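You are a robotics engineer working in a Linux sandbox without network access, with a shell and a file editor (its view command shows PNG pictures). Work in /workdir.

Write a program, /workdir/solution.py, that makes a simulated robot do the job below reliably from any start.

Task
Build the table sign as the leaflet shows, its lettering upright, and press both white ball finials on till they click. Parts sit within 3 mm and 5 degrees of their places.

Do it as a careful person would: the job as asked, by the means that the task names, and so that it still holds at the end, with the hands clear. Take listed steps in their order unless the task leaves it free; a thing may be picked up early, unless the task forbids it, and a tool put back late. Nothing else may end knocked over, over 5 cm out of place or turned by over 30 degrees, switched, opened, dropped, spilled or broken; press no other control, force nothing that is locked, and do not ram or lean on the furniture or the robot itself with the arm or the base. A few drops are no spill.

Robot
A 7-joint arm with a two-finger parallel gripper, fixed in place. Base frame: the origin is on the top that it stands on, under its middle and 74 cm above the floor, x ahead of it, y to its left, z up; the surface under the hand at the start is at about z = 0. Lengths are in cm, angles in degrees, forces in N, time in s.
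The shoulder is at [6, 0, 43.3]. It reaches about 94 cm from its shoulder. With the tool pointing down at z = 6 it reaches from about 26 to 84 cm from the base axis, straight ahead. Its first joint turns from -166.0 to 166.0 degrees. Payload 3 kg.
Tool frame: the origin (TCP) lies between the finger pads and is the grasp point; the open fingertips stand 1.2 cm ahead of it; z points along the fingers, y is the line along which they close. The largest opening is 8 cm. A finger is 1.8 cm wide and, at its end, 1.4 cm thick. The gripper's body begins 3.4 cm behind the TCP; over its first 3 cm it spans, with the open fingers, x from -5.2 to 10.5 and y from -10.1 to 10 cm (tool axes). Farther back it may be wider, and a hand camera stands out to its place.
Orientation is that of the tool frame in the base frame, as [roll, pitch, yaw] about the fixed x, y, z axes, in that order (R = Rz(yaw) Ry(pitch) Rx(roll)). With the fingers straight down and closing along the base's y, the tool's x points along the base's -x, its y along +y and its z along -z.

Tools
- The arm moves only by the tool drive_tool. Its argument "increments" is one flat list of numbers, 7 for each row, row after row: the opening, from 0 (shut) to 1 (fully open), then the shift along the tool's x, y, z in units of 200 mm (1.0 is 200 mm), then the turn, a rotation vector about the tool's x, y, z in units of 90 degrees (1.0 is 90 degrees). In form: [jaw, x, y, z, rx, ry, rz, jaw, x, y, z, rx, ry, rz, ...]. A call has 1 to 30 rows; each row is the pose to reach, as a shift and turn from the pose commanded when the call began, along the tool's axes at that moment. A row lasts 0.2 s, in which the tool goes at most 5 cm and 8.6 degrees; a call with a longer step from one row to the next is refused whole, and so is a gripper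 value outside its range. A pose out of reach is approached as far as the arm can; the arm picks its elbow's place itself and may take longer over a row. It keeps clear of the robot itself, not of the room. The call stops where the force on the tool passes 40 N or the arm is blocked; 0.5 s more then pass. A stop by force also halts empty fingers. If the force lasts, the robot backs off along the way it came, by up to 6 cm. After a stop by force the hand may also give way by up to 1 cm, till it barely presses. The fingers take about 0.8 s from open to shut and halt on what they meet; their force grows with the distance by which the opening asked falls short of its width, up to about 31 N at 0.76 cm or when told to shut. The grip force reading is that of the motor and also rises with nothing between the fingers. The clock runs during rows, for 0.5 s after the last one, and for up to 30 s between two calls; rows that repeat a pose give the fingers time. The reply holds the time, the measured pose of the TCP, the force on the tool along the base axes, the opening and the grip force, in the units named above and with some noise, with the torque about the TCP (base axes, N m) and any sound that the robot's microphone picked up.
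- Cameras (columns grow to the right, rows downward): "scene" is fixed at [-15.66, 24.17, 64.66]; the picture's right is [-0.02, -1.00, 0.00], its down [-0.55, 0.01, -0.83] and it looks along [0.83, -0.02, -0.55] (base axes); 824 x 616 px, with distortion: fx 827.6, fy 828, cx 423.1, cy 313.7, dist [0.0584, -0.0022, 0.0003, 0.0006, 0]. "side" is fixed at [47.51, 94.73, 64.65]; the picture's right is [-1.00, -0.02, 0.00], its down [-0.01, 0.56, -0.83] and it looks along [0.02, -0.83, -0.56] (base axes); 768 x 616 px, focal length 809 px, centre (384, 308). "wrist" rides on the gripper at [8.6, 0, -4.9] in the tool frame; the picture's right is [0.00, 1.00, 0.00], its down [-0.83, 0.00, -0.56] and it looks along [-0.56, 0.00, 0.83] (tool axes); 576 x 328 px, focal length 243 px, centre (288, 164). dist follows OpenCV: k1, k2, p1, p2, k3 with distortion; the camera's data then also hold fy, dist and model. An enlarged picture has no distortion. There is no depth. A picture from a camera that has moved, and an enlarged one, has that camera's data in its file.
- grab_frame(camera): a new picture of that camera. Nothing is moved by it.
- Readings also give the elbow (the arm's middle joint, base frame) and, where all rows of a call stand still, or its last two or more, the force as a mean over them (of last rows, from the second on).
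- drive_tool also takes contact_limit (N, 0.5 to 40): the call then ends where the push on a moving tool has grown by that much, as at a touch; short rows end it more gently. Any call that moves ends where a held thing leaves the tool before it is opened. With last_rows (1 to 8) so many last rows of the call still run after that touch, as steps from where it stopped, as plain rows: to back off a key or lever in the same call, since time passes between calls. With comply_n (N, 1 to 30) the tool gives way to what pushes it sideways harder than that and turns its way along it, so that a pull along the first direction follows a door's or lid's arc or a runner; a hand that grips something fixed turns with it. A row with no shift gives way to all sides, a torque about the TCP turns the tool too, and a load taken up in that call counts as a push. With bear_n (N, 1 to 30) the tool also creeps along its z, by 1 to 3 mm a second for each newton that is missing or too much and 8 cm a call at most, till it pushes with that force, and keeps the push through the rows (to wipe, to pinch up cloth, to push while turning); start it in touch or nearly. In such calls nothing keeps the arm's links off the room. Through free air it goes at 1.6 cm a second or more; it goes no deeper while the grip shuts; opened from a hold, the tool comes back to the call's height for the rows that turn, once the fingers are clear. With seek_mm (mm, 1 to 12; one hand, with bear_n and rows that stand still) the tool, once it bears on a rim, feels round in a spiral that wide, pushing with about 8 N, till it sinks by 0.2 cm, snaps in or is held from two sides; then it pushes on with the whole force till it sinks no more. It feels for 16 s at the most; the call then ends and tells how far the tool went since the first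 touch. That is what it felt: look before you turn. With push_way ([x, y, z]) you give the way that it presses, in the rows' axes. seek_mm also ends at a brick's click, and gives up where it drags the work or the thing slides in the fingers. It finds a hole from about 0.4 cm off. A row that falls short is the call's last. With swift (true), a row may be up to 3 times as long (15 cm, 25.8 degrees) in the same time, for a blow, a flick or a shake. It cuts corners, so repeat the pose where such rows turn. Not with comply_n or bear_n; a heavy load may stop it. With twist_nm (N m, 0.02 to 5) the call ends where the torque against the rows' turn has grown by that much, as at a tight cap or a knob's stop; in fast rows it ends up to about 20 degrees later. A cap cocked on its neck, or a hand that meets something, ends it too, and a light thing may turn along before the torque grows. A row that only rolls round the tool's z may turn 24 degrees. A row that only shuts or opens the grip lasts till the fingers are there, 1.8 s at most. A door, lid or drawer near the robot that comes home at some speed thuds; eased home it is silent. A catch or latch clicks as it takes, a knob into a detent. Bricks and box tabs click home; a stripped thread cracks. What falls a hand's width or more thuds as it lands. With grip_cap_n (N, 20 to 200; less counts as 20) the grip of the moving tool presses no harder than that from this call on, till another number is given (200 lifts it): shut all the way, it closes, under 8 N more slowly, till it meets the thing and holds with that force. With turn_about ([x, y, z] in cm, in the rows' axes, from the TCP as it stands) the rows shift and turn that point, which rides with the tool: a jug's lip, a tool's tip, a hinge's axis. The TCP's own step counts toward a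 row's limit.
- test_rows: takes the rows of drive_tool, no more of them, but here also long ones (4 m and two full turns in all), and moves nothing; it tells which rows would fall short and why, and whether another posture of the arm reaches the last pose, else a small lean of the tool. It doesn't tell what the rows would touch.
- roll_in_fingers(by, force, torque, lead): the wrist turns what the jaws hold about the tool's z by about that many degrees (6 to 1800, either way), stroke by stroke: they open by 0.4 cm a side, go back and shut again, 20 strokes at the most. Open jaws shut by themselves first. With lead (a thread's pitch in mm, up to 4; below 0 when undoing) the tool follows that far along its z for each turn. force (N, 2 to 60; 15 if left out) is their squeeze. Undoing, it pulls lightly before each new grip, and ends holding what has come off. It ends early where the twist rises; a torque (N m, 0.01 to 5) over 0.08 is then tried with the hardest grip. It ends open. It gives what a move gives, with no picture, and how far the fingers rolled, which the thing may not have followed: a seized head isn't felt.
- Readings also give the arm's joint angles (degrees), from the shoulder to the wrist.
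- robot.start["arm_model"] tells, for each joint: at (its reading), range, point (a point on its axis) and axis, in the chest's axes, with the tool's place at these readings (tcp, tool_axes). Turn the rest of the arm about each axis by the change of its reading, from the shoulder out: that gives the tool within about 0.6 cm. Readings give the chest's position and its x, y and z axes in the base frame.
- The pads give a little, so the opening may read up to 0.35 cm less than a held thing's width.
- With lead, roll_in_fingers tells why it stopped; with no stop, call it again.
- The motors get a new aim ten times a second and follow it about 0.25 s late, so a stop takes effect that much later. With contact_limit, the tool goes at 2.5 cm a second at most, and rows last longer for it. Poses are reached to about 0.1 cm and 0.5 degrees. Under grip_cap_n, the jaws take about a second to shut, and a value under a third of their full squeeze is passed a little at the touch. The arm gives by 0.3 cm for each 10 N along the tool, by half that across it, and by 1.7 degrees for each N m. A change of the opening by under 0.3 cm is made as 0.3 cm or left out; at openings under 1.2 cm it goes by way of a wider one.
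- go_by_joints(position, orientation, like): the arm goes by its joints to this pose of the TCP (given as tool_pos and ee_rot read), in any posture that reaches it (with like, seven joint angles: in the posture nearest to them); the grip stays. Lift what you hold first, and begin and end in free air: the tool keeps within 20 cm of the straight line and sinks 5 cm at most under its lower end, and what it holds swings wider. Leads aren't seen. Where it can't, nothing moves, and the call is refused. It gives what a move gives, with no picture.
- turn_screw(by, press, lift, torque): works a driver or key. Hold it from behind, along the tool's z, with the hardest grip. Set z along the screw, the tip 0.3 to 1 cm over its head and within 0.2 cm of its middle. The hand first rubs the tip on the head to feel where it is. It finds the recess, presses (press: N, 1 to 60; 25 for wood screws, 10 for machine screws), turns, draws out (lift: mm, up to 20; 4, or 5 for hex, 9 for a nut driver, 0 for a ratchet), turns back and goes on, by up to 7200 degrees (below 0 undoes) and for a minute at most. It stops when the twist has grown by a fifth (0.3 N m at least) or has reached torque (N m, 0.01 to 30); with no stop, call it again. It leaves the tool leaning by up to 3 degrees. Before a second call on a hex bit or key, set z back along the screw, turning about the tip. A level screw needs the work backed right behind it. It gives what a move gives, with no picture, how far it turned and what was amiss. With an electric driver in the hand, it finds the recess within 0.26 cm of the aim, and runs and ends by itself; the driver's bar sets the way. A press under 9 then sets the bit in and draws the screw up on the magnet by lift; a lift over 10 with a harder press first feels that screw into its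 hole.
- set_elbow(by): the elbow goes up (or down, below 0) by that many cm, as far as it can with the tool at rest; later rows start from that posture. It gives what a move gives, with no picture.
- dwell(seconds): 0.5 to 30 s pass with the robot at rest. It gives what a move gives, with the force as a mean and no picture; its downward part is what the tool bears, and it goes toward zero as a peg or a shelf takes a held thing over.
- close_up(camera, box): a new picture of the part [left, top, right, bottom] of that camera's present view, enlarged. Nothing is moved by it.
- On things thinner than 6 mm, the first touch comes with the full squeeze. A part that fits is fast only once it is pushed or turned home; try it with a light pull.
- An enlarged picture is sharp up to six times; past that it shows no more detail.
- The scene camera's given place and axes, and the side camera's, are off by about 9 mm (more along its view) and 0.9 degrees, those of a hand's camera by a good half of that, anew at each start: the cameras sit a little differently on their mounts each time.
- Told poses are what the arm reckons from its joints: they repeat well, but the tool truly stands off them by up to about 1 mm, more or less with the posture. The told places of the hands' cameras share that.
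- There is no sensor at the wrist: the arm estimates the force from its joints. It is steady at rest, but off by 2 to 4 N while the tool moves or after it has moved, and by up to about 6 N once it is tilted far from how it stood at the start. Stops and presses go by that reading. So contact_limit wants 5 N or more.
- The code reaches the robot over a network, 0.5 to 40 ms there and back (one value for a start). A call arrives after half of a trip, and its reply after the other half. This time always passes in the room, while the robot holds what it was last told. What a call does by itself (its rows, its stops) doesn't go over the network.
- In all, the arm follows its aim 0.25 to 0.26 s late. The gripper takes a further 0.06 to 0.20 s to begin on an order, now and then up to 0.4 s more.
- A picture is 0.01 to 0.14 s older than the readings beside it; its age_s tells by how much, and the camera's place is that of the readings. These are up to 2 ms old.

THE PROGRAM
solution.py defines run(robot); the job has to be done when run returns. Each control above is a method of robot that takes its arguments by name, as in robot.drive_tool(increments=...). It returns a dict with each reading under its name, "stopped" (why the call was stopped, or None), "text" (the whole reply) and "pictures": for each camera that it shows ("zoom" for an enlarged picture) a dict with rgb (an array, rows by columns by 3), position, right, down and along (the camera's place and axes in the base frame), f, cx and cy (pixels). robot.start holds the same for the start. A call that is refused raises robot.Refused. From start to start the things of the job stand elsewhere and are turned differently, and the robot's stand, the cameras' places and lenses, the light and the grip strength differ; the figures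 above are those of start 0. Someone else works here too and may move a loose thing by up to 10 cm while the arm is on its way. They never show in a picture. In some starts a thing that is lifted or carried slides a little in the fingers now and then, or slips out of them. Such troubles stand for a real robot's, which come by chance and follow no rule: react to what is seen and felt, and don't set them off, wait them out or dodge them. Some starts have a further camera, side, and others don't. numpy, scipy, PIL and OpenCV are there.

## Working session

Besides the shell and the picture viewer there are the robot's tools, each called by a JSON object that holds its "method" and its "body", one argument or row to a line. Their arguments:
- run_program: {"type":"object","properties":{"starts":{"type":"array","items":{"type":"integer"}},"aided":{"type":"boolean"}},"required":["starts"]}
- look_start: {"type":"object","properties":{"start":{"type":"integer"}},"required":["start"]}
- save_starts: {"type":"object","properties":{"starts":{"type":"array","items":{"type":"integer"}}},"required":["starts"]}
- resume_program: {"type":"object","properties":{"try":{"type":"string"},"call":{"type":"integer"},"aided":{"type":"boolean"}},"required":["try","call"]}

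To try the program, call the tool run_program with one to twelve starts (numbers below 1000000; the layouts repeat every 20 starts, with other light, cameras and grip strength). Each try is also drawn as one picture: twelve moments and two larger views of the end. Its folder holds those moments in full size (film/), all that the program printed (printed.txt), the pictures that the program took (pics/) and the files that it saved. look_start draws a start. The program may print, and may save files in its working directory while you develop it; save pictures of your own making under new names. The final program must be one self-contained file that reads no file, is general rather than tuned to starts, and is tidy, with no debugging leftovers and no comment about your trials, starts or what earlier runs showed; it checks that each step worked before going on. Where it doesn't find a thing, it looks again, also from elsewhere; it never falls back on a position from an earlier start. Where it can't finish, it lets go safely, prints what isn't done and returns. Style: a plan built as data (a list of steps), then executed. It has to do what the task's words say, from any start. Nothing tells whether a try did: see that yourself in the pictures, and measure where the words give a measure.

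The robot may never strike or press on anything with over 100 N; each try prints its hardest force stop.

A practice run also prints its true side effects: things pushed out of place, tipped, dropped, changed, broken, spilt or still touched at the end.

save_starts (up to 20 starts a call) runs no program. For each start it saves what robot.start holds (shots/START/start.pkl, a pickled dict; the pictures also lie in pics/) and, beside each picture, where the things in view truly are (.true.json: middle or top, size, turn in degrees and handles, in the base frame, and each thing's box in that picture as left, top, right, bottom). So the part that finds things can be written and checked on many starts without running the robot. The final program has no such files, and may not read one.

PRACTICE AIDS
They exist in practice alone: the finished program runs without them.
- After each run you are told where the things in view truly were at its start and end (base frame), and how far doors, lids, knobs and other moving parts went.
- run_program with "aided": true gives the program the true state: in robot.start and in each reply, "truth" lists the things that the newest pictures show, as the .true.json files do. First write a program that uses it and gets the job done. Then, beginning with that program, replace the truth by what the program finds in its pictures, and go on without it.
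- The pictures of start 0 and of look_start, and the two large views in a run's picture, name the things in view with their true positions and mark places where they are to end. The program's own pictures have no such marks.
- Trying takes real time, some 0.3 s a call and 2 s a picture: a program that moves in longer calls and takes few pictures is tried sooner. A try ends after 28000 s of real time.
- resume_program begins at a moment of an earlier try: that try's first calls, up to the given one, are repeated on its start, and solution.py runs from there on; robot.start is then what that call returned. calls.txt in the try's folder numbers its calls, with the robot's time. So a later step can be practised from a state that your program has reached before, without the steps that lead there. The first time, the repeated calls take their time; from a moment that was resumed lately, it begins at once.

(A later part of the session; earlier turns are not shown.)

```bash
cd /workdir; ./build.sh; ls; wc -l src/*.py; cat src/a_head.py src/b_shape.py src/c_kit.py src/d_arm.py
```

```text
__pycache__
acc.py
acc2.py
bd.py
build.sh
chk.py
dbg.sh
e1.py
ev.py
fb.py
fb2.py
fb3.py
fb4.py
fm.py
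fm2.py
fm3.py
lv.py
m1.py
m2.py
m3.py
m4.py
meas.py
mont.py
off.py
pf.py
pics
res.py
runs
s10.py
s11.py
s12.py
s13.py
s14.py
s15.py
s16.py
s17.py
s2.py
s3.py
s4.py
s5.py
s6.py
s7.py
s8.py
s9.py
sh.sh
shots
solution.py
src
st1.py
st2.py
start0
sub.py
t1.py
t10.py
t11.py
t12.py
t13.py
t14.py
t15.py
t2.py
t3.py
t4.py
t5.py
t6.py
t7.py
t8.py
t9.py
tmp
x1.py
x2.py
x3.py
x4.py
x5.py
x6.py
x7.py
x8.py
x9.py
xlib.py
y1.py
y2.py
y3.py
y4.py
   86 src/a_head.py
   86 src/b_shape.py
  113 src/c_kit.py
   96 src/d_arm.py
   70 src/e_hand.py
  224 src/f_vision.py
  146 src/fa_spot.py
   43 src/g_eyes.py
  131 src/h_space.py
  334 src/i_scout.py
  445 src/j_build.py
   19 src/z_debug.py
 1793 total
"""Build the table sign: two posts into the foot, the board into their grooves, a finial on each post.

Lengths are in cm, angles in degrees, forces in N. A pose is a 4 x 4 matrix in the base frame.
"""
import copy
import functools
import itertools
from collections import namedtuple

import cv2
import numpy as np
from scipy.spatial import ConvexHull
from scipy.spatial.transform import Rotation


class Trouble(Exception):
    """A step did not work; the message says what was seen or felt."""


# ---------------------------------------------------------------- poses

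UP = np.array([0.0, 0.0, 1.0])


def pose(position=(0, 0, 0), turn=(0, 0, 0)):
    """A pose from a position and a rotation vector."""
    result = np.eye(4)
    result[:3, :3] = cv2.Rodrigues(np.radians(np.asarray(turn, float)))[0]
    result[:3, 3] = position
    return result


def flat(x, y, z=0.0, yaw=0.0):
    return pose((x, y, z), (0, 0, yaw))


def inverse(frame):
    result = np.eye(4)
    result[:3, :3] = frame[:3, :3].T
    result[:3, 3] = -frame[:3, :3].T @ frame[:3, 3]
    return result


def carry(frame, points):
    return np.asarray(points, float) @ frame[:3, :3].T + frame[:3, 3]


def lowest(frame, points):
    return carry(frame, points)[:, 2].min()


def shifted(frame, by):
    return pose(by) @ frame


def raised(frame, by):
    return shifted(frame, UP * by)


def turn_of(frame):
    return Rotation.from_matrix(frame[:3, :3]).as_rotvec(degrees=True)


def heading(vector):
    return np.degrees(np.arctan2(vector[1], vector[0]))


def lean_of(frame):
    return np.degrees(np.arccos(np.clip(frame[2, 2], -1, 1)))


def levelled(frame):
    return flat(*frame[:3, 3], heading(frame[:3, 0]))


def wrap(angle):
    return (angle + 180) % 360 - 180


def norm(vector, axis=-1):
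    return np.linalg.norm(vector, axis=axis)


def unit(vector):
    vector = np.asarray(vector, float)
    return vector / np.maximum(norm(vector)[..., None], 1e-9)


# ---------------------------------------------------------------- shapes

def box(xs, ys, zs):
    return np.array(list(itertools.product(xs, ys, zs)), float)


def prism(outline, zs):
    return np.array([(x, y, z) for x, y in outline for z in zs], float)


def rounded(length, width, radius):
    angles = np.radians(np.arange(4)[:, None] * 90 + np.linspace(0, 90, 4)).ravel()
    corners = np.repeat([(1, 1), (-1, 1), (-1, -1), (1, -1)], 4, 0) * (length / 2 - radius, width / 2 - radius)
    return corners + radius * np.c_[np.cos(angles), np.sin(angles)]


def lathe(profile, x=0.0):
    angles = np.radians(np.arange(0, 360, 15))
    return np.array([(x + r * np.cos(a), r * np.sin(a), z) for r, z in profile for a in angles])


def rim(x, length, width, z):
    """The edges of a rectangular opening in a top face."""
    corners = np.array([(1, 1, 0), (-1, 1, 0), (-1, -1, 0), (1, -1, 0)]) * (length / 2, width / 2, 0) + (x, 0, z)
    return [(a, b, UP, UP, True) for a, b in zip(corners, np.roll(corners, -1, 0))]


def solid_edges(corners):
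    """The edges of a convex solid: both ends, the normals of both faces, and whether it is a crease."""
    hull = ConvexHull(corners)
    edges = []
    for face, others in enumerate(hull.neighbors):
        for k, other in enumerate(others):
            one, two = hull.equations[face, :3], hull.equations[other, :3]
            if other > face and one @ two < 0.9999:
                a, b = corners[np.delete(hull.simplices[face], k)]
                edges.append((a, b, one, two, one @ two < 0.5))
    return edges


COMPASS = unit([way for way in itertools.product(range(-2, 3), repeat=3) if max(map(abs, way)) == 2])


class Shape:
    """Convex solids that block sight and the hand, and points on the edges that a camera can see."""

    def __init__(self, solids, edges=None, spacing=0.25):
        self.solids = solids
        self.planes = [np.unique(ConvexHull(s).equations.round(4), axis=0) for s in solids]
        self.bounds = [np.vstack([p, np.c_[COMPASS, -(s @ COMPASS.T).max(0)]]) for p, s in zip(self.planes, solids)]
        self.corners = np.vstack(solids)
        self.middle = (self.corners.min(0) + self.corners.max(0)) / 2
        self.radius = norm(self.corners - self.middle).max()
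        if edges is None:
            edges = [edge for solid in solids for edge in solid_edges(solid)]
        rows = []
        for a, b, one, two, crease in edges:
            count = max(1, round(norm(b - a) / spacing))
            for share in (np.arange(count) + 0.5) / count:
                rows.append(np.r_[a + share * (b - a), unit(b - a), one, two, crease])
        rows = np.array(rows).reshape(-1, 13)
        self.points, self.tangents, self.one, self.two = np.split(rows[:, :12], 4, axis=1)
        self.crease = rows[:, 12] > 0

    def facing(self, eye):
        sight = unit(eye - self.points)
        one, two = (sight * self.one).sum(1) > 0, (sight * self.two).sum(1) > 0
        return (one != two) | (self.crease & one)

    def hides(self, eye, points, margin):
        """Which points have one of the solids, grown by the margin, between them and the eye."""
        hidden = np.zeros(len(points), bool)
        for planes in self.planes:
            start = points @ planes[:, :3].T + planes[:, 3] - margin
            rate = (eye - points) @ planes[:, :3].T
            cross = -start / np.where(np.abs(rate) < 1e-9, 1e-9, rate)
            enter = np.where(rate <= -1e-9, cross, 0).max(1, initial=0)
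            leave = np.where(rate > -1e-9, cross, 1).min(1, initial=1)
            hidden |= enter < leave
        return hidden

    def distance(self, points):
        """A lower bound on how far each point lies outside the shape."""
        return np.min([(points @ p[:, :3].T + p[:, 3]).max(-1) for p in self.bounds], axis=0)


# ---------------------------------------------------------------- the kit's parts

MAX_OPENING = 8.0
FOOT_TOP, SOCKET_X = 3.2, 6.65
TENON, POST_TOP, PEG_X, PEG_TOP = 1.8, 13.6, 0.5, 14.6
RACK_TOP, RACK_X = 2.55, 3.2
EASEL_TOP, BOARD_IN_EASEL, BOARD_REST, BOARD_THICKNESS = 3.1, 7.2, 6.0, 0.35
BALL_MIDDLE, BALL_TOP = 1.1, 2.2


def slab(length, width, top, corner, openings=()):
    """A block that lies on the table. Shadows blur its lower edges, so only the upper ones count."""
    corners = prism(rounded(length, width, corner), (0, top))
    edges = [edge for edge in solid_edges(corners) if min(edge[0][2], edge[1][2]) > 0]
    return Shape([corners], edges + [edge for opening in openings for edge in rim(*opening, top)], 0.3)


def post_shape():
    """Upright, the origin under the tenon and the groove toward -x."""
    shaft = box((-1.1, 1.1), (-0.9, 0.9), (TENON, POST_TOP))
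    tenon = np.vstack([box((-0.7, 0.7), (-0.6, 0.6), (0.12, TENON)), box((-0.58, 0.58), (-0.48, 0.48), (0,))])
    peg = lathe([(0.3, POST_TOP), (0.3, PEG_TOP - 0.2), (0.2, PEG_TOP)], PEG_X)
    edges = [e for e in solid_edges(shaft) if not (e[0][0] < 0 and e[1][0] < 0 and e[0][2] == e[1][2])]
    edges += [e for e in solid_edges(tenon) if min(e[0][2], e[1][2]) < TENON]
    edges += [e for e in solid_edges(peg) if max(e[0][2], e[1][2]) > POST_TOP]
    edges.append((np.array((-0.1, -0.3, POST_TOP)), np.array((-0.1, 0.3, POST_TOP)), UP, UP, True))
    for z, (y, end) in itertools.product((TENON, POST_TOP), ((-0.9, -0.5), (0.9, 0.5))):
        edges.append((np.array((-1.1, y, z)), np.array((-1.1, end, z)), (-1, 0, 0), UP * np.sign(z - 7), True))
    return Shape([shaft, tenon, peg], edges, 0.12)


def board_outline():
    """Upright in the x-z plane, the origin at its middle."""
    eighth = np.array([(0, 6.48), (0.3, 6.08), (0.5, 5.9), (0.8, 5.68), (1.1, 5.56), (1.4, 5.53), (1.8, 5.55),
                       (2.3, 5.67), (2.8, 5.82), (3.3, 5.94), (3.8, 5.99), (4.2, 5.97), (4.6, 5.85), (5.0, 5.63),
                       (5.33, 5.33)])
    quarter = np.vstack([eighth, eighth[-2:0:-1, ::-1]])
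    quarter = np.c_[quarter[:, 0], np.zeros(len(quarter)), quarter[:, 1]]
    return np.vstack([carry(pose(turn=(0, angle, 0)), quarter) for angle in (0, 90, 180, 270)])


def board_shape():
    outline = board_outline()
    across, half = np.array([0.0, 1.0, 0.0]), BOARD_THICKNESS / 2
    normals = unit(np.cross(np.roll(outline, -1, 0) - outline, across))
    edges = []
    for a, b, normal, last in zip(outline, np.roll(outline, -1, 0), normals, np.roll(normals, 1, 0)):
        edges += [(a + half * face, b + half * face, normal, face, True) for face in (across, -across)]
        edges += [(a - half * across, a + half * across, normal, last, normal @ last < 0.5)] * 3
    core, points = rounded(11, 11, 1.5), [(6.45, 0), (0, 6.45), (-6.45, 0), (0, -6.45)]
    lobes = [rounded(4, 4, 1.9) + (x, z) for x in (-3.93, 3.93) for z in (-3.93, 3.93)]
    return Shape([prism(part, (-half, half))[:, (0, 2, 1)] for part in (core, points, *lobes)], edges, 0.1)


def ball_shape():
    """Upright, the origin in the mouth of its hole. The solid ends above the hole's bevel, which it must not hide."""
    profile = [(0.81, 0), (1.09, 0.4), (1.18, BALL_MIDDLE), (1.09, 1.55), (0.87, 1.9), (0.56, 2.13), (0.15, BALL_TOP)]
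    edges = [(a, b, one, two, a[2] == b[2] == 0) for a, b, one, two, _ in solid_edges(lathe(profile))]
    for ring in (lathe([(0.43, 0)]), lathe([(0.32, 0.09)])):
        edges += [(a, b, -UP, -UP, True) for a, b in zip(ring, np.roll(ring, -1, 0))]
    return Shape([lathe([(0.81, 0.09), *profile[1:]])], edges, 0.15)


def leaflet_shape():
    """A card that leans back over a base plate, its print toward -y."""
    front, ridge, back = (-9.65, 0.35), (5.5, 26.45), (9.75, 0.1)
    corners = np.array([(x, y, z) for x in (-21, 21) for y, z in (front, ridge, back)], float)
    pairs = ((0, 3), (1, 4), (2, 5), (0, 1), (3, 4), (0, 2), (3, 5))
    return Shape([corners], [(corners[a], corners[b], UP, UP, True) for a, b in pairs], 0.7)


def finger_shape(side):
    """One finger in the tool frame, its pad's face at y = 0."""
    pad = box((-0.9, 0.9), (0, side * 1.44), (-0.45, 1.2))
    stem = np.vstack([box((-0.9, 0.9), (side * 0.8, side * 1.6), (-0.45,)), box((-1.05, 1.05), (side * 0.9, side * 3), (-3.4,))])
    return Shape([pad, stem], [])


def finger_lines(side):
    """The edges of a finger that the wrist camera sees."""
    lines = np.array([(0.788, 0.080, 1.105, 0.810, 1.360, 1.103), (0.898, 0.943, -0.417, 0.885, 0.950, 0.763),
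                      (0.892, 1.438, -0.417, 0.893, 1.427, 0.763), (0.876, 0.300, -0.475, 0.871, 0.850, -0.478),
                      (-0.869, 0.060, -0.477, -0.876, 0.800, -0.493), (-0.803, 0.809, -0.524, 0.797, 0.806, -0.531),
                      (0.914, 1.588, -0.578, 0.962, 1.997, -1.262), (-0.804, -0.012, -0.492, -0.353, -0.004, -0.492)])
    core = box((-0.1, 0.1), (side * 0.4, side * 0.5), (0.3, 0.4))
    front = (1, 0, 0)
    return Shape([core], [(a, b, front, front, True) for a, b in lines.reshape(-1, 2, 3) * (1, side, 1)], 0.04)


FOOT = slab(20, 8, FOOT_TOP, 0.6, [(-SOCKET_X, 1.44, 1.24), (SOCKET_X, 1.44, 1.24), (0, 2.56, 0.52)])
RACK = slab(13, 6, RACK_TOP, 0.3)
EASEL = slab(15, 4.45, EASEL_TOP, 0.3, [(0, 13.1, 0.44)])
POST = post_shape()
BOARD = board_shape()
BALL = ball_shape()
LEAFLET = leaflet_shape()
PLINTH = Shape([box((-20, 15.5), (-12, 24), (5.5, 10.5)), box((-12, 15), (-9, 9), (0, 30))], [])
MAST = Shape([prism(rounded(7, 7, 3) + (-15, 18.5), (10, 100))], [])
FINGERS = {side: finger_shape(side) for side in (-1, 1)}
FINGER_LINES = {side: finger_lines(side) for side in (-1, 1)}

POST_HEAD = box((-1.1, 1.1), (-0.9, 0.9), (POST_TOP - 1.5, PEG_TOP))
BOARD_EDGE = np.array([[(6, 0, -3.8), (6, 0, 3.8)], [(6, 0, 3.8), (5.3, 0, 5.3)],
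                       [(5.3, 0, 5.3), (3.8, 0, 6)], [(3.8, 0, 6), (1, 0, 5.6)]])

GROUPS = {
    "foot": [("foot", FOOT, np.eye(4))],
    "rack": [("rack", RACK, np.eye(4))] + [("post", POST, flat(x, 0, 0.7)) for x in (-RACK_X, RACK_X)],
    "easel": [("easel", EASEL, np.eye(4)), ("board", BOARD, flat(0, 0, BOARD_IN_EASEL))],
    "finial": [("finial", BALL, np.eye(4))],
}


# ---------------------------------------------------------------- the arm's geometry

ELBOW_SWAY = 0.15
"""How readily the elbow swings aside, against the other joints."""


class Arm:
    """Kinematics of the arm, for many postures at once. Postures are planned with the elbow on top."""

    def __init__(self, start):
        model = start["arm_model"]
        chest = np.eye(4)
        chest[:3, :3], chest[:3, 3] = np.array(start["chest axes"]).T, start["chest position"]
        self.at = np.array(model["at"], float)
        self.low, self.high = np.array(model["range"], float).T
        self.points = carry(chest, model["point"])
        self.axes = unit(np.array(model["axis"]) @ chest[:3, :3].T)
        self.tool = np.eye(4)
        self.tool[:3, :3] = Rotation.from_matrix(chest[:3, :3] @ np.array(model["tool_axes"]).T).as_matrix()
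        self.tool[:3, 3] = carry(chest, model["tcp"])
        self.base = self.points[0] * (1, 1, 0)

    def chain(self, joints):
        """The tool's pose and each joint's point and axis."""
        frame = np.tile(np.eye(4), (len(joints), 1, 1))
        points, axes = np.zeros((2, len(joints), 7, 3))
        for k, angles in enumerate((joints - self.at).T):
            points[:, k] = frame[:, :3, :3] @ self.points[k] + frame[:, :3, 3]
            axes[:, k] = frame[:, :3, :3] @ self.axes[k]
            step = np.tile(np.eye(4), (len(joints), 1, 1))
            step[:, :3, :3] = Rotation.from_rotvec(angles[:, None] * self.axes[k], degrees=True).as_matrix()
            step[:, :3, 3] = self.points[k] - step[:, :3, :3] @ self.points[k]
            frame = frame @ step
        return frame @ self.tool, points, axes

    def solve(self, goals, seed=None):
        """Joint angles for each goal, and by how much they miss it."""
        goals = np.asarray(goals)
        low, high = self.low + 3, self.high - 3
        low[3], low[5], low[6], high[6] = 38, 8, -720, 720
        if seed is None:
            bearing = heading((goals[:, :3, 3] - self.base).T)
            joints = np.tile([0.0, 15, 0, 120, 0, 50, 0], (len(goals), 1))
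            joints[:, 0] = bearing
            joints[:, 6] = wrap(bearing - heading(-goals[:, :3, 0].T))
        else:
            joints = np.broadcast_to(seed, (len(goals), 7)).astype(float)
        for _ in range(20):
            tools, points, axes = self.chain(joints)
            turn = Rotation.from_matrix(goals[:, :3, :3] @ tools[:, :3, :3].transpose(0, 2, 1)).as_rotvec()
            error = np.c_[goals[:, :3, 3] - tools[:, :3, 3], 40 * turn]
            rates = np.concatenate([np.cross(axes, tools[:, None, :3, 3] - points), 40 * axes], axis=2)
            rates[:, 2] *= ELBOW_SWAY
            for _ in range(2):
                square = rates @ rates.transpose(0, 2, 1) + 4 * np.eye(7)
                step = np.degrees(np.linalg.solve(square, rates @ error[..., None])[..., 0])
                rates[((joints <= low) & (step < 0)) | ((joints >= high) & (step > 0))] = 0
            step[:, 2] *= ELBOW_SWAY
            joints = np.clip(joints + np.clip(step, -20, 20), low, high)
        if seed is None:
            middle = (self.low[6] + self.high[6]) / 2
            joints[:, 6] = middle + wrap(joints[:, 6] - middle)
        return joints, norm(error)

    def lifts(self, tool, height):
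        """Poses that take the tool up to a height: straight, but for a swerve where the wrist would crowd the shoulder."""
        def crowding(frame):
            wrist = carry(frame, -21 * UP) - self.points[1]
            return max(0.0, 8.8 + np.sqrt(max(0.0, 25 ** 2 - wrist[2] ** 2)) - norm(wrist[:2]))

        rise, outward = height - tool[2, 3], unit((tool[:3, 3] - self.base) * (1, 1, 0))
        poses = [raised(tool, rise * share) for share in (0.35, 0.7, 1) if rise > 0.5]
        return [shifted(frame, outward * max(0.0, crowding(frame) - crowding(tool))) for frame in poses]

    def strain(self, joints, miss):
        """A cost that grows near joint limits, a stretched elbow and a straight wrist."""
        spare = np.minimum(joints - self.low, self.high - joints)
        spare[:, 3] = np.minimum(2.5 * (self.high[3] - joints[:, 3]), joints[:, 3] - 33)
        spare[:, 5] = np.minimum(spare[:, 5], joints[:, 5])
        cost = (np.maximum(1 - spare / 25, 0) ** 2).sum(1) * 12 + (joints[:, 4] / 60) ** 4
        return cost + np.where((miss > 0.15) | (spare.min(1) < 7), 1000 + miss, 0)


def hand_balls(opening):
    """The hand as balls in the tool frame: x, y, z and radius."""
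    half = opening / 2
    balls = [(8.8, 0, -5.7, 2.3), (5.5, 0, -7.5, 1.5), (0, 0, -15, 7.5)]
    balls += [(-3.4, y, z, 2) for y in (-1.2, 1.2) for z in (-5.6, -8)]
    balls += [(x, y, -4.9, 1.5) for x in (-1, 1) for y in np.linspace(-8.8, 8.8, 13)]
    balls += [(0, y, -7.6, 3.2) for y in np.linspace(-7.2, 7.2, 7)]
    for side in (-1, 1):
        balls += [(x, side * (half + y), z, 0.42) for x in (-0.5, 0.5) for y in (0.4, 1.05) for z in (0.8, 0)]
        balls += [(x, side * (half + y), z, 0.7) for x in (-0.35, 0.35) for y, z in ((1.35, -1.2), (1.7, -2.4), (2.3, -2.8))]
    return np.array(balls)
```

```bash
cd /workdir; cat src/e_hand.py src/f_vision.py src/fa_spot.py
```

```text
# ---------------------------------------------------------------- moving the hand

def line(start, goal, step, turn=7.5):
    """Evenly spaced poses after start, the last of them goal."""
    move = inverse(start) @ goal
    shift, spin = move[:3, 3], turn_of(move)
    count = int(max(1, np.ceil(norm(shift) / step), np.ceil(norm(spin) / turn)))
    return [start @ pose(shift * k / count, spin * k / count) for k in range(1, count + 1)]


class Hand:
    """Drives the tool and keeps the newest readings. aim is the pose that was last commanded."""

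    def __init__(self, robot):
        self.robot, self.clicks = robot, 0
        self.read(robot.start)
        self.aim = self.tool
        self.jaw = min(self.opening / MAX_OPENING, 1.0)

    def read(self, reply):
        self.tool = pose(reply["tool_pos"])
        self.tool[:3, :3] = Rotation.from_euler("xyz", reply["ee_rot"], degrees=True).as_matrix()
        self.joints = np.array(reply["joint angles"], float)
        self.opening = reply["gripper_width"]
        self.stopped = reply["stopped"]
        sounds = [line for line in reply["text"].splitlines() if line.startswith("heard")]
        self.clicks += any("snap" in line or "click" in line for line in sounds)
        debug("   t", reply["t"], "p", reply["tool_pos"], "F", reply["contact_force"], "w", self.opening, "q", self.joints.round().astype(int).tolist(), [l for l in reply["text"].split("\n") if not l.startswith(("t:", "tool_pos", "ee_rot", "contact_force", "torque", "gripper_", "joint", "elbow", "chest", "mean f"))] or "")  # DEBUG

    def drive(self, poses, **options):
        """Goes through the poses, one row each. Tells whether the hand got to the last one."""
        while poses:
            steps = [inverse(self.aim) @ p for p in poses[:30]]
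            steps = list(itertools.takewhile(lambda s: norm(turn_of(s)) < 165, steps))
            rows = [[self.jaw, *(s[:3, 3] / 20), *(turn_of(s) / 90)] for s in steps]
            self.read(self.robot.drive_tool(increments=np.ravel(rows).tolist(), **options))
            self.aim, poses = poses[len(steps) - 1], poses[len(steps):]
            lag = inverse(self.aim) @ self.tool
            if self.stopped or norm(lag[:3, 3]) > 1.5 or norm(turn_of(lag)) > 4:
                self.aim = self.tool
                return False
        return True

    def go(self, goal, step=3.0, **options):
        return self.drive(line(self.aim, goal, step), **options)

    def feel(self, goal, step=0.5, limit=8):
        """Goes to the goal unless something pushes back first."""
        return self.go(goal, step, contact_limit=limit)

    def set_opening(self, width):
        self.jaw = min(width / MAX_OPENING, 1.0)
        self.drive([self.aim] * 4)

    def rest(self):
        """Lets the arm come to rest in free air; later moves start from where it then stands."""
        self.read(self.robot.dwell(seconds=0.5))
        self.aim = self.tool

    def swing(self, goal, joints):
        """Goes to the goal by the joints, ending in the posture nearest to the given one."""
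        angles = Rotation.from_matrix(goal[:3, :3]).as_euler("xyz", degrees=True)
        try:
            self.read(self.robot.go_by_joints(position=goal[:3, 3].tolist(), orientation=angles.tolist(), like=joints.tolist()))
        except self.robot.Refused:
            return False
        self.aim = self.tool
        return not self.stopped


# ---------------------------------------------------------------- pictures

def camera_pose(picture):
    frame = pose(picture["position"])
    axes = np.array([picture["right"], picture["down"], picture["along"]]).T
    frame[:3, :3] = Rotation.from_matrix(axes).as_matrix()
    return frame


def sample(image, pixels):
    """The image's values at pixel positions of shape (rows, columns, 2)."""
    grid = (pixels - 0.5).astype(np.float32)
    return cv2.remap(image, grid[..., 0], grid[..., 1], cv2.INTER_LINEAR, borderMode=cv2.BORDER_CONSTANT)


def doubled(normals):
    """Directions as doubled angles, so that opposite ones are equal."""
    x, y = normals.T
    return np.c_[x * x - y * y, 2 * x * y]


class View:
    """A picture, the pose of its camera, and where the hand was."""

    def __init__(self, picture, frame, tool, opening):
        self.rgb = picture["rgb"]
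        self.size = np.array(self.rgb.shape[1::-1])
        self.focus = np.array([picture["f"], picture.get("fy", picture["f"])])
        self.centre = np.array([picture["cx"], picture["cy"]])
        self.barrel = picture.get("dist", (0.0, 0.0))[:2]
        self.frame, self.tool, self.opening = frame, tool, opening
        self.eye = frame[:3, 3]

    def project(self, points):
        local = (points - self.eye) @ self.frame[:3, :3]
        plane = local[..., :2] / np.maximum(local[..., 2:], 1e-3)
        square = np.minimum((plane ** 2).sum(-1, keepdims=True), 2)
        return self.centre + self.focus * plane * (1 + self.barrel[0] * square + self.barrel[1] * square ** 2)

    def shows(self, pixels, border=0):
        return ((pixels > border) & (pixels < self.size - border)).all(-1)

    def tones(self):
        return cv2.GaussianBlur(np.sqrt(self.rgb.astype(np.float32) + 4), (0, 0), 0.9)

    def warmth(self):
        """High on everything white or wooden, low on the table and on what is dark."""
        return 2 * np.log(self.tones[..., 0]) - 0.8 * np.log(self.tones[..., 2])

    def tint(self):
        """Red against blue, whatever the brightness."""
        return 2 * np.log(self.tones[..., 0] / self.tones[..., 2])

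    def slate(self, table):
        """Near 1 on what is darker and less blue than the table, thin bright strokes left out."""
        ground = np.log(cv2.morphologyEx(self.tones, cv2.MORPH_OPEN, np.ones((7, 7))))
        light, tint = 2 * ground.mean(2), 2 * (ground[..., 0] - ground[..., 2]) - table
        dark = np.median(light[np.abs(tint) < 0.1]) - light
        return np.clip(dark / 0.3 - 0.3, 0, 1) * np.clip(np.minimum(tint / 0.08 - 0.8, (0.75 - tint) / 0.15), 0, 1)

    def tint_at(self, points):
        """The tint where points of shape (rows, columns, 3) show; not a number where they are out of view."""
        pixels = self.project(points)
        return np.where(self.shows(pixels, 1), sample(self.tint, pixels), np.nan)

    def grain(self):
        """The gradient that noise alone gives."""
        return float(np.median(norm(self.tones[:, 2:] - self.tones[:, :-2]))) + 0.01

    def directions(self):
        """Edge directions as doubled angles, of length near 1 on any clear edge."""
        dx, dy = (cv2.Sobel(self.tones, cv2.CV_32F, *axis, scale=0.25) for axis in ((1, 0), (0, 1)))
        xx, yy, xy = (dx * dx).sum(2), (dy * dy).sum(2), (dx * dy).sum(2)
        level = cv2.dilate(xx + yy, np.ones((5, 5))) + (4 * self.grain) ** 2
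        return np.dstack([(xx - yy) / level, 2 * xy / level])

    def edges_near(self, pixels, normals, reach):
        """How far along each normal the nearest clear edge lies, and how clear it is."""
        offsets = np.arange(-reach - 2, reach + 3)
        across = pixels[:, None] + offsets[:, None] * normals[:, None]
        along = normals[:, None, ::-1] * (1, -1)
        profile = np.mean([sample(self.tones, across + k * along) for k in (-1.5, 0, 1.5)], axis=0)
        slope = norm(profile[:, 2:] - profile[:, :-2])
        before, here, after = slope[:, :-2], slope[:, 1:-1], slope[:, 2:]
        offsets = offsets[2:-2]
        peaks = np.where((here >= before) & (here >= after), here, 0)
        best = np.arange(len(pixels)), np.argmax(peaks * np.exp(-(offsets / reach) ** 2 * 1.5), axis=1)
        fine = 0.5 * (before - after)[best] / np.minimum((before - 2 * here + after)[best], -1e-6)
        gaps = offsets[best[1]] + np.clip(fine, -1, 1)
        found = sample(self.directions, across[best[0], best[1] + 2][None])[0]
        parallel = (unit(found) * doubled(normals)).sum(1) > 0.6
        return gaps, parallel * np.clip(peaks[best] / self.grain / 2.5 - 0.6, 0, 1)


# ---------------------------------------------------------------- fitting a shape's edges to pictures

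class Part:
    """A shape and its pose: in the base frame, or in the tool frame while it is held. home is where it last stood."""

    def __init__(self, name, shape, frame, held=False):
        self.name, self.shape, self.frame, self.held = name, shape, frame, held
        self.home, self.mounted = frame, False

    def at(self, tool):
        return tool @ self.frame if self.held else self.frame

    def middle(self):
        return carry(self.frame, self.shape.middle)

    def hides(self, eye, points, margin):
        back = inverse(self.frame)
        return self.shape.hides(carry(back, eye), carry(back, points), margin)


Match = namedtuple("Match", "change quality count")
"""A change of pose, the share of the visible edge points that pictures then confirm, and how many there are."""


def fingers(opening, shapes=FINGERS):
    return [Part("finger", shapes[side], pose((0, side * opening / 2, 0)), held=True) for side in (-1, 1)]


def trace(parts, change, pivot, view, blockers):
    """The parts' visible edge points in a view: pixels, normals, and pixel rates for a shift and a turn."""
    parent = view.tool if parts[0].held else np.eye(4)
    placed = [(part.shape, parent @ change @ part.frame) for part in parts]
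    points, tangents = [], []
    for shape, frame in placed:
        keep = shape.facing(carry(inverse(frame), view.eye))
        points.append(carry(frame, shape.points[keep]))
        tangents.append(shape.tangents[keep] @ frame[:3, :3].T)
    points, tangents = np.vstack(points), np.vstack(tangents)
    keep = view.shows(view.project(points), 4)
    points, tangents = points[keep], tangents[keep]
    hiders = [(*item, -0.01) for item in placed] + [(p.shape, p.at(view.tool), 0.06) for p in blockers]
    for shape, frame, margin in hiders:
        back = inverse(frame)
        keep = ~shape.hides(carry(back, view.eye), carry(back, points), margin)
        points, tangents = points[keep], tangents[keep]
    pixels = view.project(points)
    along = view.project(points + 0.01 * tangents) - pixels
    arm = points - carry(parent, pivot)
    moves = [axis + 0 * arm for axis in parent[:3, :3].T]
    moves += [np.radians(np.cross(axis, arm)) for axis in parent[:3, :3].T]
    rates = np.stack([(view.project(points + 0.01 * move) - pixels) * 100 for move in moves], axis=-1)
    stretch = np.sqrt(norm(along) / max(norm(along).max(initial=0), 1e-9))
    return pixels, unit(along)[:, ::-1] * (1, -1), rates, stretch


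def nudge(pivot, step):
    return pose(pivot + step[:3], step[3:]) @ pose(-pivot)


def align(traces, views, spread, random):
    """The shift and turn, within the spread, that lays the traced edges on edges of the same direction."""
    middle, scatter = np.zeros(6), np.diag(spread ** 2)
    best = middle
    for _ in range(7):
        tries = random.multivariate_normal(middle, scatter, 1500)
        tries[0] = best
        score, count = np.zeros(len(tries)), 1e-9
        for (pixels, normals, rates, weight), view in zip(traces, views):
            if len(pixels) < 3:
                continue
            pick = random.permutation(len(pixels))[:160]
            moved = pixels[pick] + np.einsum("nij,kj->kni", rates[pick], tries)
            sway = np.median(np.einsum("kni,ni->kn", moved - pixels[pick], normals[pick]).std(0))
            blur = np.clip(sway / 5, 0.8, 12)
            found = sample(cv2.GaussianBlur(view.directions, (0, 0), blur), moved) * (1 + blur / 2)
            score += (found * doubled(normals[pick])).sum(-1) @ weight[pick]
            count += weight[pick].sum()
        score = score / count - 0.004 * ((tries / spread) ** 2).sum(1)
        elite = tries[np.argsort(-score)[:40]]
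        best, middle = elite[0], elite[:10].mean(0)
        scatter = 0.8 * np.cov(elite.T) + 0.1 * scatter
    return best


def fit(parts, views, spread, blockers, pivot, search=True):
    """Fits parts, as one rigid body, to the edges in the views.

    spread tells how far it may be off: along and about the axes of the frame that it is given in.
    Without search, only the edges right beside its own are tried, which is quick.
    """
    spread = np.array(spread, float)
    pivot = np.array(pivot, float)

    def traced(total):
        return [trace(parts, nudge(pivot, total), pivot + total[:3], view, blockers) for view in views]

    def refine(total):
        for reach in (7, 5, 4, 3, 3):
            rows = [(np.einsum("ni,nij->nj", normals, rates), *view.edges_near(pixels, normals, reach), weight,
                     norm(rates[:, 0, :3]))
                    for (pixels, normals, rates, weight), view in zip(traced(total), views) if len(pixels)]
            if sum(len(row[0]) for row in rows) < 20:
                return Match(np.zeros(6), 0.0, 0.0)
            rates, gaps, clear, weight, scale = (np.concatenate(column) for column in zip(*rows))
            step = np.zeros(6)
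            for _ in range(5):
                left = gaps - rates @ step
                trust = 0.3 * weight * clear / (1 + (left / (reach / 4)) ** 2)
                square = (rates.T * trust) @ rates + np.diag(spread ** -2)
                step = np.linalg.solve(square, (rates.T * trust) @ gaps - total / spread ** 2)
            total = total + step
        confirmed = np.minimum(3 * clear, 1) / (1 + (left / np.clip(0.025 * scale, 1.3, 2.5)) ** 4)
        return Match(total, np.average(confirmed, weights=weight), weight.sum())

    random = np.random.default_rng(0)
    best = refine(np.zeros(6))
    for anew in (True, False, True, False) if search else ():
        middle = np.zeros(6) if anew else best.change
        guess = middle + align(traced(middle), views, spread if anew else spread / 3, random)
        best = max(best, refine(guess), key=lambda match: match.quality)
        if best.quality > 0.85:
            break
    return best._replace(change=nudge(pivot, best.change))


# ---------------------------------------------------------------- spotting things in wide pictures

Pattern = namedtuple("Pattern", "outlines cell yaws shade", defaults=["warmth"])
"""Level outlines, each a height and corners; the search's steps; the shade that is higher on the outlines' left."""


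def oblong(length, width, x=0.0):
    return np.array([(1, 1), (-1, 1), (-1, -1), (1, -1), (1, 1)]) * (length / 2, width / 2) + (x, 0)


PATTERNS = {
    "foot": Pattern([(FOOT_TOP, oblong(20, 8)), (FOOT_TOP, oblong(2.56, 0.52)[::-1])]
                    + [(FOOT_TOP, oblong(1.44, 1.24, x)[::-1]) for x in (-SOCKET_X, SOCKET_X)], 0.4, range(0, 180, 4)),
    "rack": Pattern([(RACK_TOP, oblong(13, 6))], 0.4, range(0, 180, 5)),
    "easel": Pattern([(EASEL_TOP, oblong(15, 4.45))], 0.4, range(0, 180, 5)),
    "finial": Pattern([(BALL_MIDDLE, lathe([(1.2, 0)])[np.arange(25) % 24, :2])], 0.25, [0]),
    "leaflet": Pattern([(0.35, [(-21, -8), (-21, -9.65), (21, -9.65), (21, -8)]), (26.45, [(21, 5.5), (-21, 5.5)])]
                       + [(z, [(x, y - x / 7), (x, y + x / 7)]) for z, y in ((7, -5.8), (18, 0.6)) for x in (-21, 21)],
                       0.7, range(0, 360, 3)),
}


def slopes(views, grid, height, shade):
    """Which way a shade rises, on a level plane as the views show it."""
    points = np.dstack([grid, np.full(grid.shape[:2], height)])
    total = np.zeros(grid.shape, np.float32)
    for view in views:
        pixels = view.project(points)
        plane = cv2.GaussianBlur(sample(getattr(view, shade), pixels), (0, 0), 0.7)
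        slope = np.dstack([cv2.Sobel(plane, cv2.CV_32F, *axis, scale=0.25) for axis in ((1, 0), (0, 1))])
        seen = cv2.erode(view.shows(pixels, 2).astype(np.uint8), np.ones((7, 7)))
        total += slope * (seen / (norm(slope) + 0.08))[..., None]
    return total / len(views)


def spot(pattern, views, middle, radius):
    """Yields the poses where the pattern's outlines fit best, each with its score."""
    steps = np.arange(-radius, radius, pattern.cell)
    grid = np.dstack(np.meshgrid(steps, steps)) + middle[:2]
    strokes = {}
    for height, corners in pattern.outlines:
        for a, b in zip(np.array(corners, float), corners[1:]):
            count = int(np.ceil(2 * norm(b - a) / pattern.cell))
            left = np.array([a[1] - b[1], b[0] - a[0]]) / count
            strokes.setdefault(height, []).extend((a + (k + 0.5) / count * (b - a), left) for k in range(count))
    strokes = {height: np.array(rows) for height, rows in strokes.items()}
    length = sum(norm(rows[:, 1]).sum() for rows in strokes.values())
    maps = {height: cv2.split(slopes(views, grid, height, pattern.shade)) for height in strokes}
    best, turns = np.full(grid.shape[:2], -1.0), np.zeros(grid.shape[:2])
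    for yaw in pattern.yaws:
        score = 0
        for height, rows in strokes.items():
            points, normals = (rows @ flat(0, 0, 0, yaw)[:2, :2].T).transpose(1, 0, 2)
            cells = np.round(points / pattern.cell).astype(int)
            half = np.abs(cells).max()
            for image, weights in zip(maps[height], normals.T):
                kernel = np.zeros((2 * half + 1, 2 * half + 1), np.float32)
                np.add.at(kernel, (half + cells[:, 1], half + cells[:, 0]), weights / length)
                score = score + cv2.filter2D(image, -1, kernel, borderType=cv2.BORDER_CONSTANT)
        turns[score > best] = yaw
        best = np.maximum(best, score)
    while best.max() > 0.15:
        cell = np.unravel_index(best.argmax(), best.shape)
        yield flat(*grid[cell], 0, turns[cell]), best[cell]
        best[norm(grid - grid[cell]) < 7 * pattern.cell] = 0


def blocked(eye, points, parts):
    """Which points have one of the parts between them and the eye."""
    return np.any([part.hides(eye, points, 0.3) for part in parts], axis=0)


def fallen_posts(views, middle):
    """The middle and the direction of whatever looks most like a post that lies flat, or with one end on something."""
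    found = []
    for height, slope in ((1.1, 0), (4.0, 0), (2.7, 14), (4.0, 28)):
        axis = pose(turn=(0, -slope, 0))[:3, 0]
        half = np.array([(0, -1.25), (6.8, -1.25), (6.8, 1.25), (0, 1.25)]) * (axis[0], 1)
        pattern = Pattern([(height + 3.4 * end * axis[2], end * half) for end in (1, -1)], 0.4, range(0, 360, 6), "tint")
        for frame, score in itertools.islice(spot(pattern, views, middle, 30), 2):
            found.append((score, carry(frame, UP * height), frame[:3, :3] @ axis))
    return [lead for score, *lead in sorted(found, key=lambda lead: -lead[0]) if score > 0.4]


def fallen_boards(views, middle, table):
    """Yields the poses in which the board's outline best takes in a slate-coloured patch of all the views."""
    outline = board_outline()[::2]
    inner = np.vstack([0.88 * outline, 0.6 * outline[::3], 0.3 * outline[::7]])
    probes = np.vstack([inner, 1.14 * outline])
    weights = np.r_[np.full(len(inner), 1 / len(inner)), np.full(len(outline), -0.8 / len(outline))]
    maps = [view.slate(table).astype(np.float32) - 0.5 for view in views]
    random, found = np.random.default_rng(0), []
    for _ in range(3):
        places = middle * (1, 1, 0) + random.uniform((-25, -25, 0), (25, 25, 9), (30000, 3))
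        turns = Rotation.from_euler("xyz", random.uniform(-180, 180, (30000, 3)) * (0.3, 0.3, 1), degrees=True)
        turns = turns * Rotation.from_euler("x", 90, degrees=True)
        for keep, sway in ((300, 2.0), (200, 1.4), (100, 1.0), (50, 0.6), (20, 0.4), (10, 0.2), (1, 0.0)):
            points = np.einsum("nij,pj->npi", turns.as_matrix(), probes) + places[:, None]
            scores = np.mean([sample(cv2.GaussianBlur(image, (0, 0), 1 + sway), view.project(points)) @ weights
                              for image, view in zip(maps, views)], axis=0)
            scores -= (points[:, :len(inner), 2].min(1) < -0.5) + sum(norm(places - place) < 7 for place in found)
            best = np.argsort(-scores)[np.arange(6000) % keep]
            places = places[best] + random.normal(0, sway / 2, (6000, 3))
            turns = Rotation.from_rotvec(random.normal(0, 6 * sway, (6000, 3)), degrees=True) * turns[best]
        debug("board lead", scores.max().round(2), places[0].round(1))  # DEBUG
        if scores.max() < 0.25:
            return
        found.append(places[0])
        yield pose(places[0], turns[0].as_rotvec(degrees=True))


def by_lettering(frame, views, others):
    """The board's pose, turned in its plane so that the white word runs level and the pink wave lies under it."""
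    steps = np.arange(-4.4, 4.5, 0.1)
    grid = box(steps, (0,), steps)
    white, pink = np.zeros((2, len(grid)))
    for view in views:
        facing = unit(view.eye - frame[:3, 3]) @ frame[:3, 1]
        points = carry(frame, grid + (0, np.sign(facing) * BOARD_THICKNESS / 2, 0))
        seen = view.shows(view.project(points), 1) & ~blocked(view.eye, points + unit(view.eye - points), others)
        if seen.any():
            light = np.log(sample(view.tones, view.project(points[seen])[None])[0])
            light = abs(facing) * (light - np.median(light, axis=0))
            white[seen] += light[:, 1]
            pink[seen] += light[:, 0] - light[:, 1]
    turns, scores = [pose(turn=(0, angle, 0)) for angle in (0, 90, 180, 270)], []
    for turn in turns:
        x, _, z = carry(inverse(turn), grid).T
        ends, wave = (np.abs(x) > 3) & (np.abs(z) < 1.2), (np.abs(x) < 2.6) & (np.abs(z + 2.5) < 0.5)
        scores.append(white[ends].mean() + (white + 6 * pink)[wave].mean())
    debug("lettering", np.round(scores, 2))  # DEBUG
    return frame @ turns[np.argmax(scores)]


def post_guesses(middle, axis):
    """The poses of a post that lies along an axis, with either end first."""
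    turns = [flat(*middle, heading(way)) @ pose(turn=(0, np.degrees(np.arccos(way[2])), 0)) for way in (axis, -axis)]
    return [turn @ flat(0, 0, -POST_TOP / 2, roll) for turn in turns for roll in range(0, 360, 45)]


def ball_guesses(middle):
    """The poses in which a finial may have come to rest."""
    turns = [(0, 0), (0, 180), *itertools.product(range(0, 360, 20), (55, 80, 101, 126, 147))]
    return [flat(*middle, yaw) @ pose(turn=(0, lean, 0)) @ pose(-UP * BALL_MIDDLE) for yaw, lean in turns]
```

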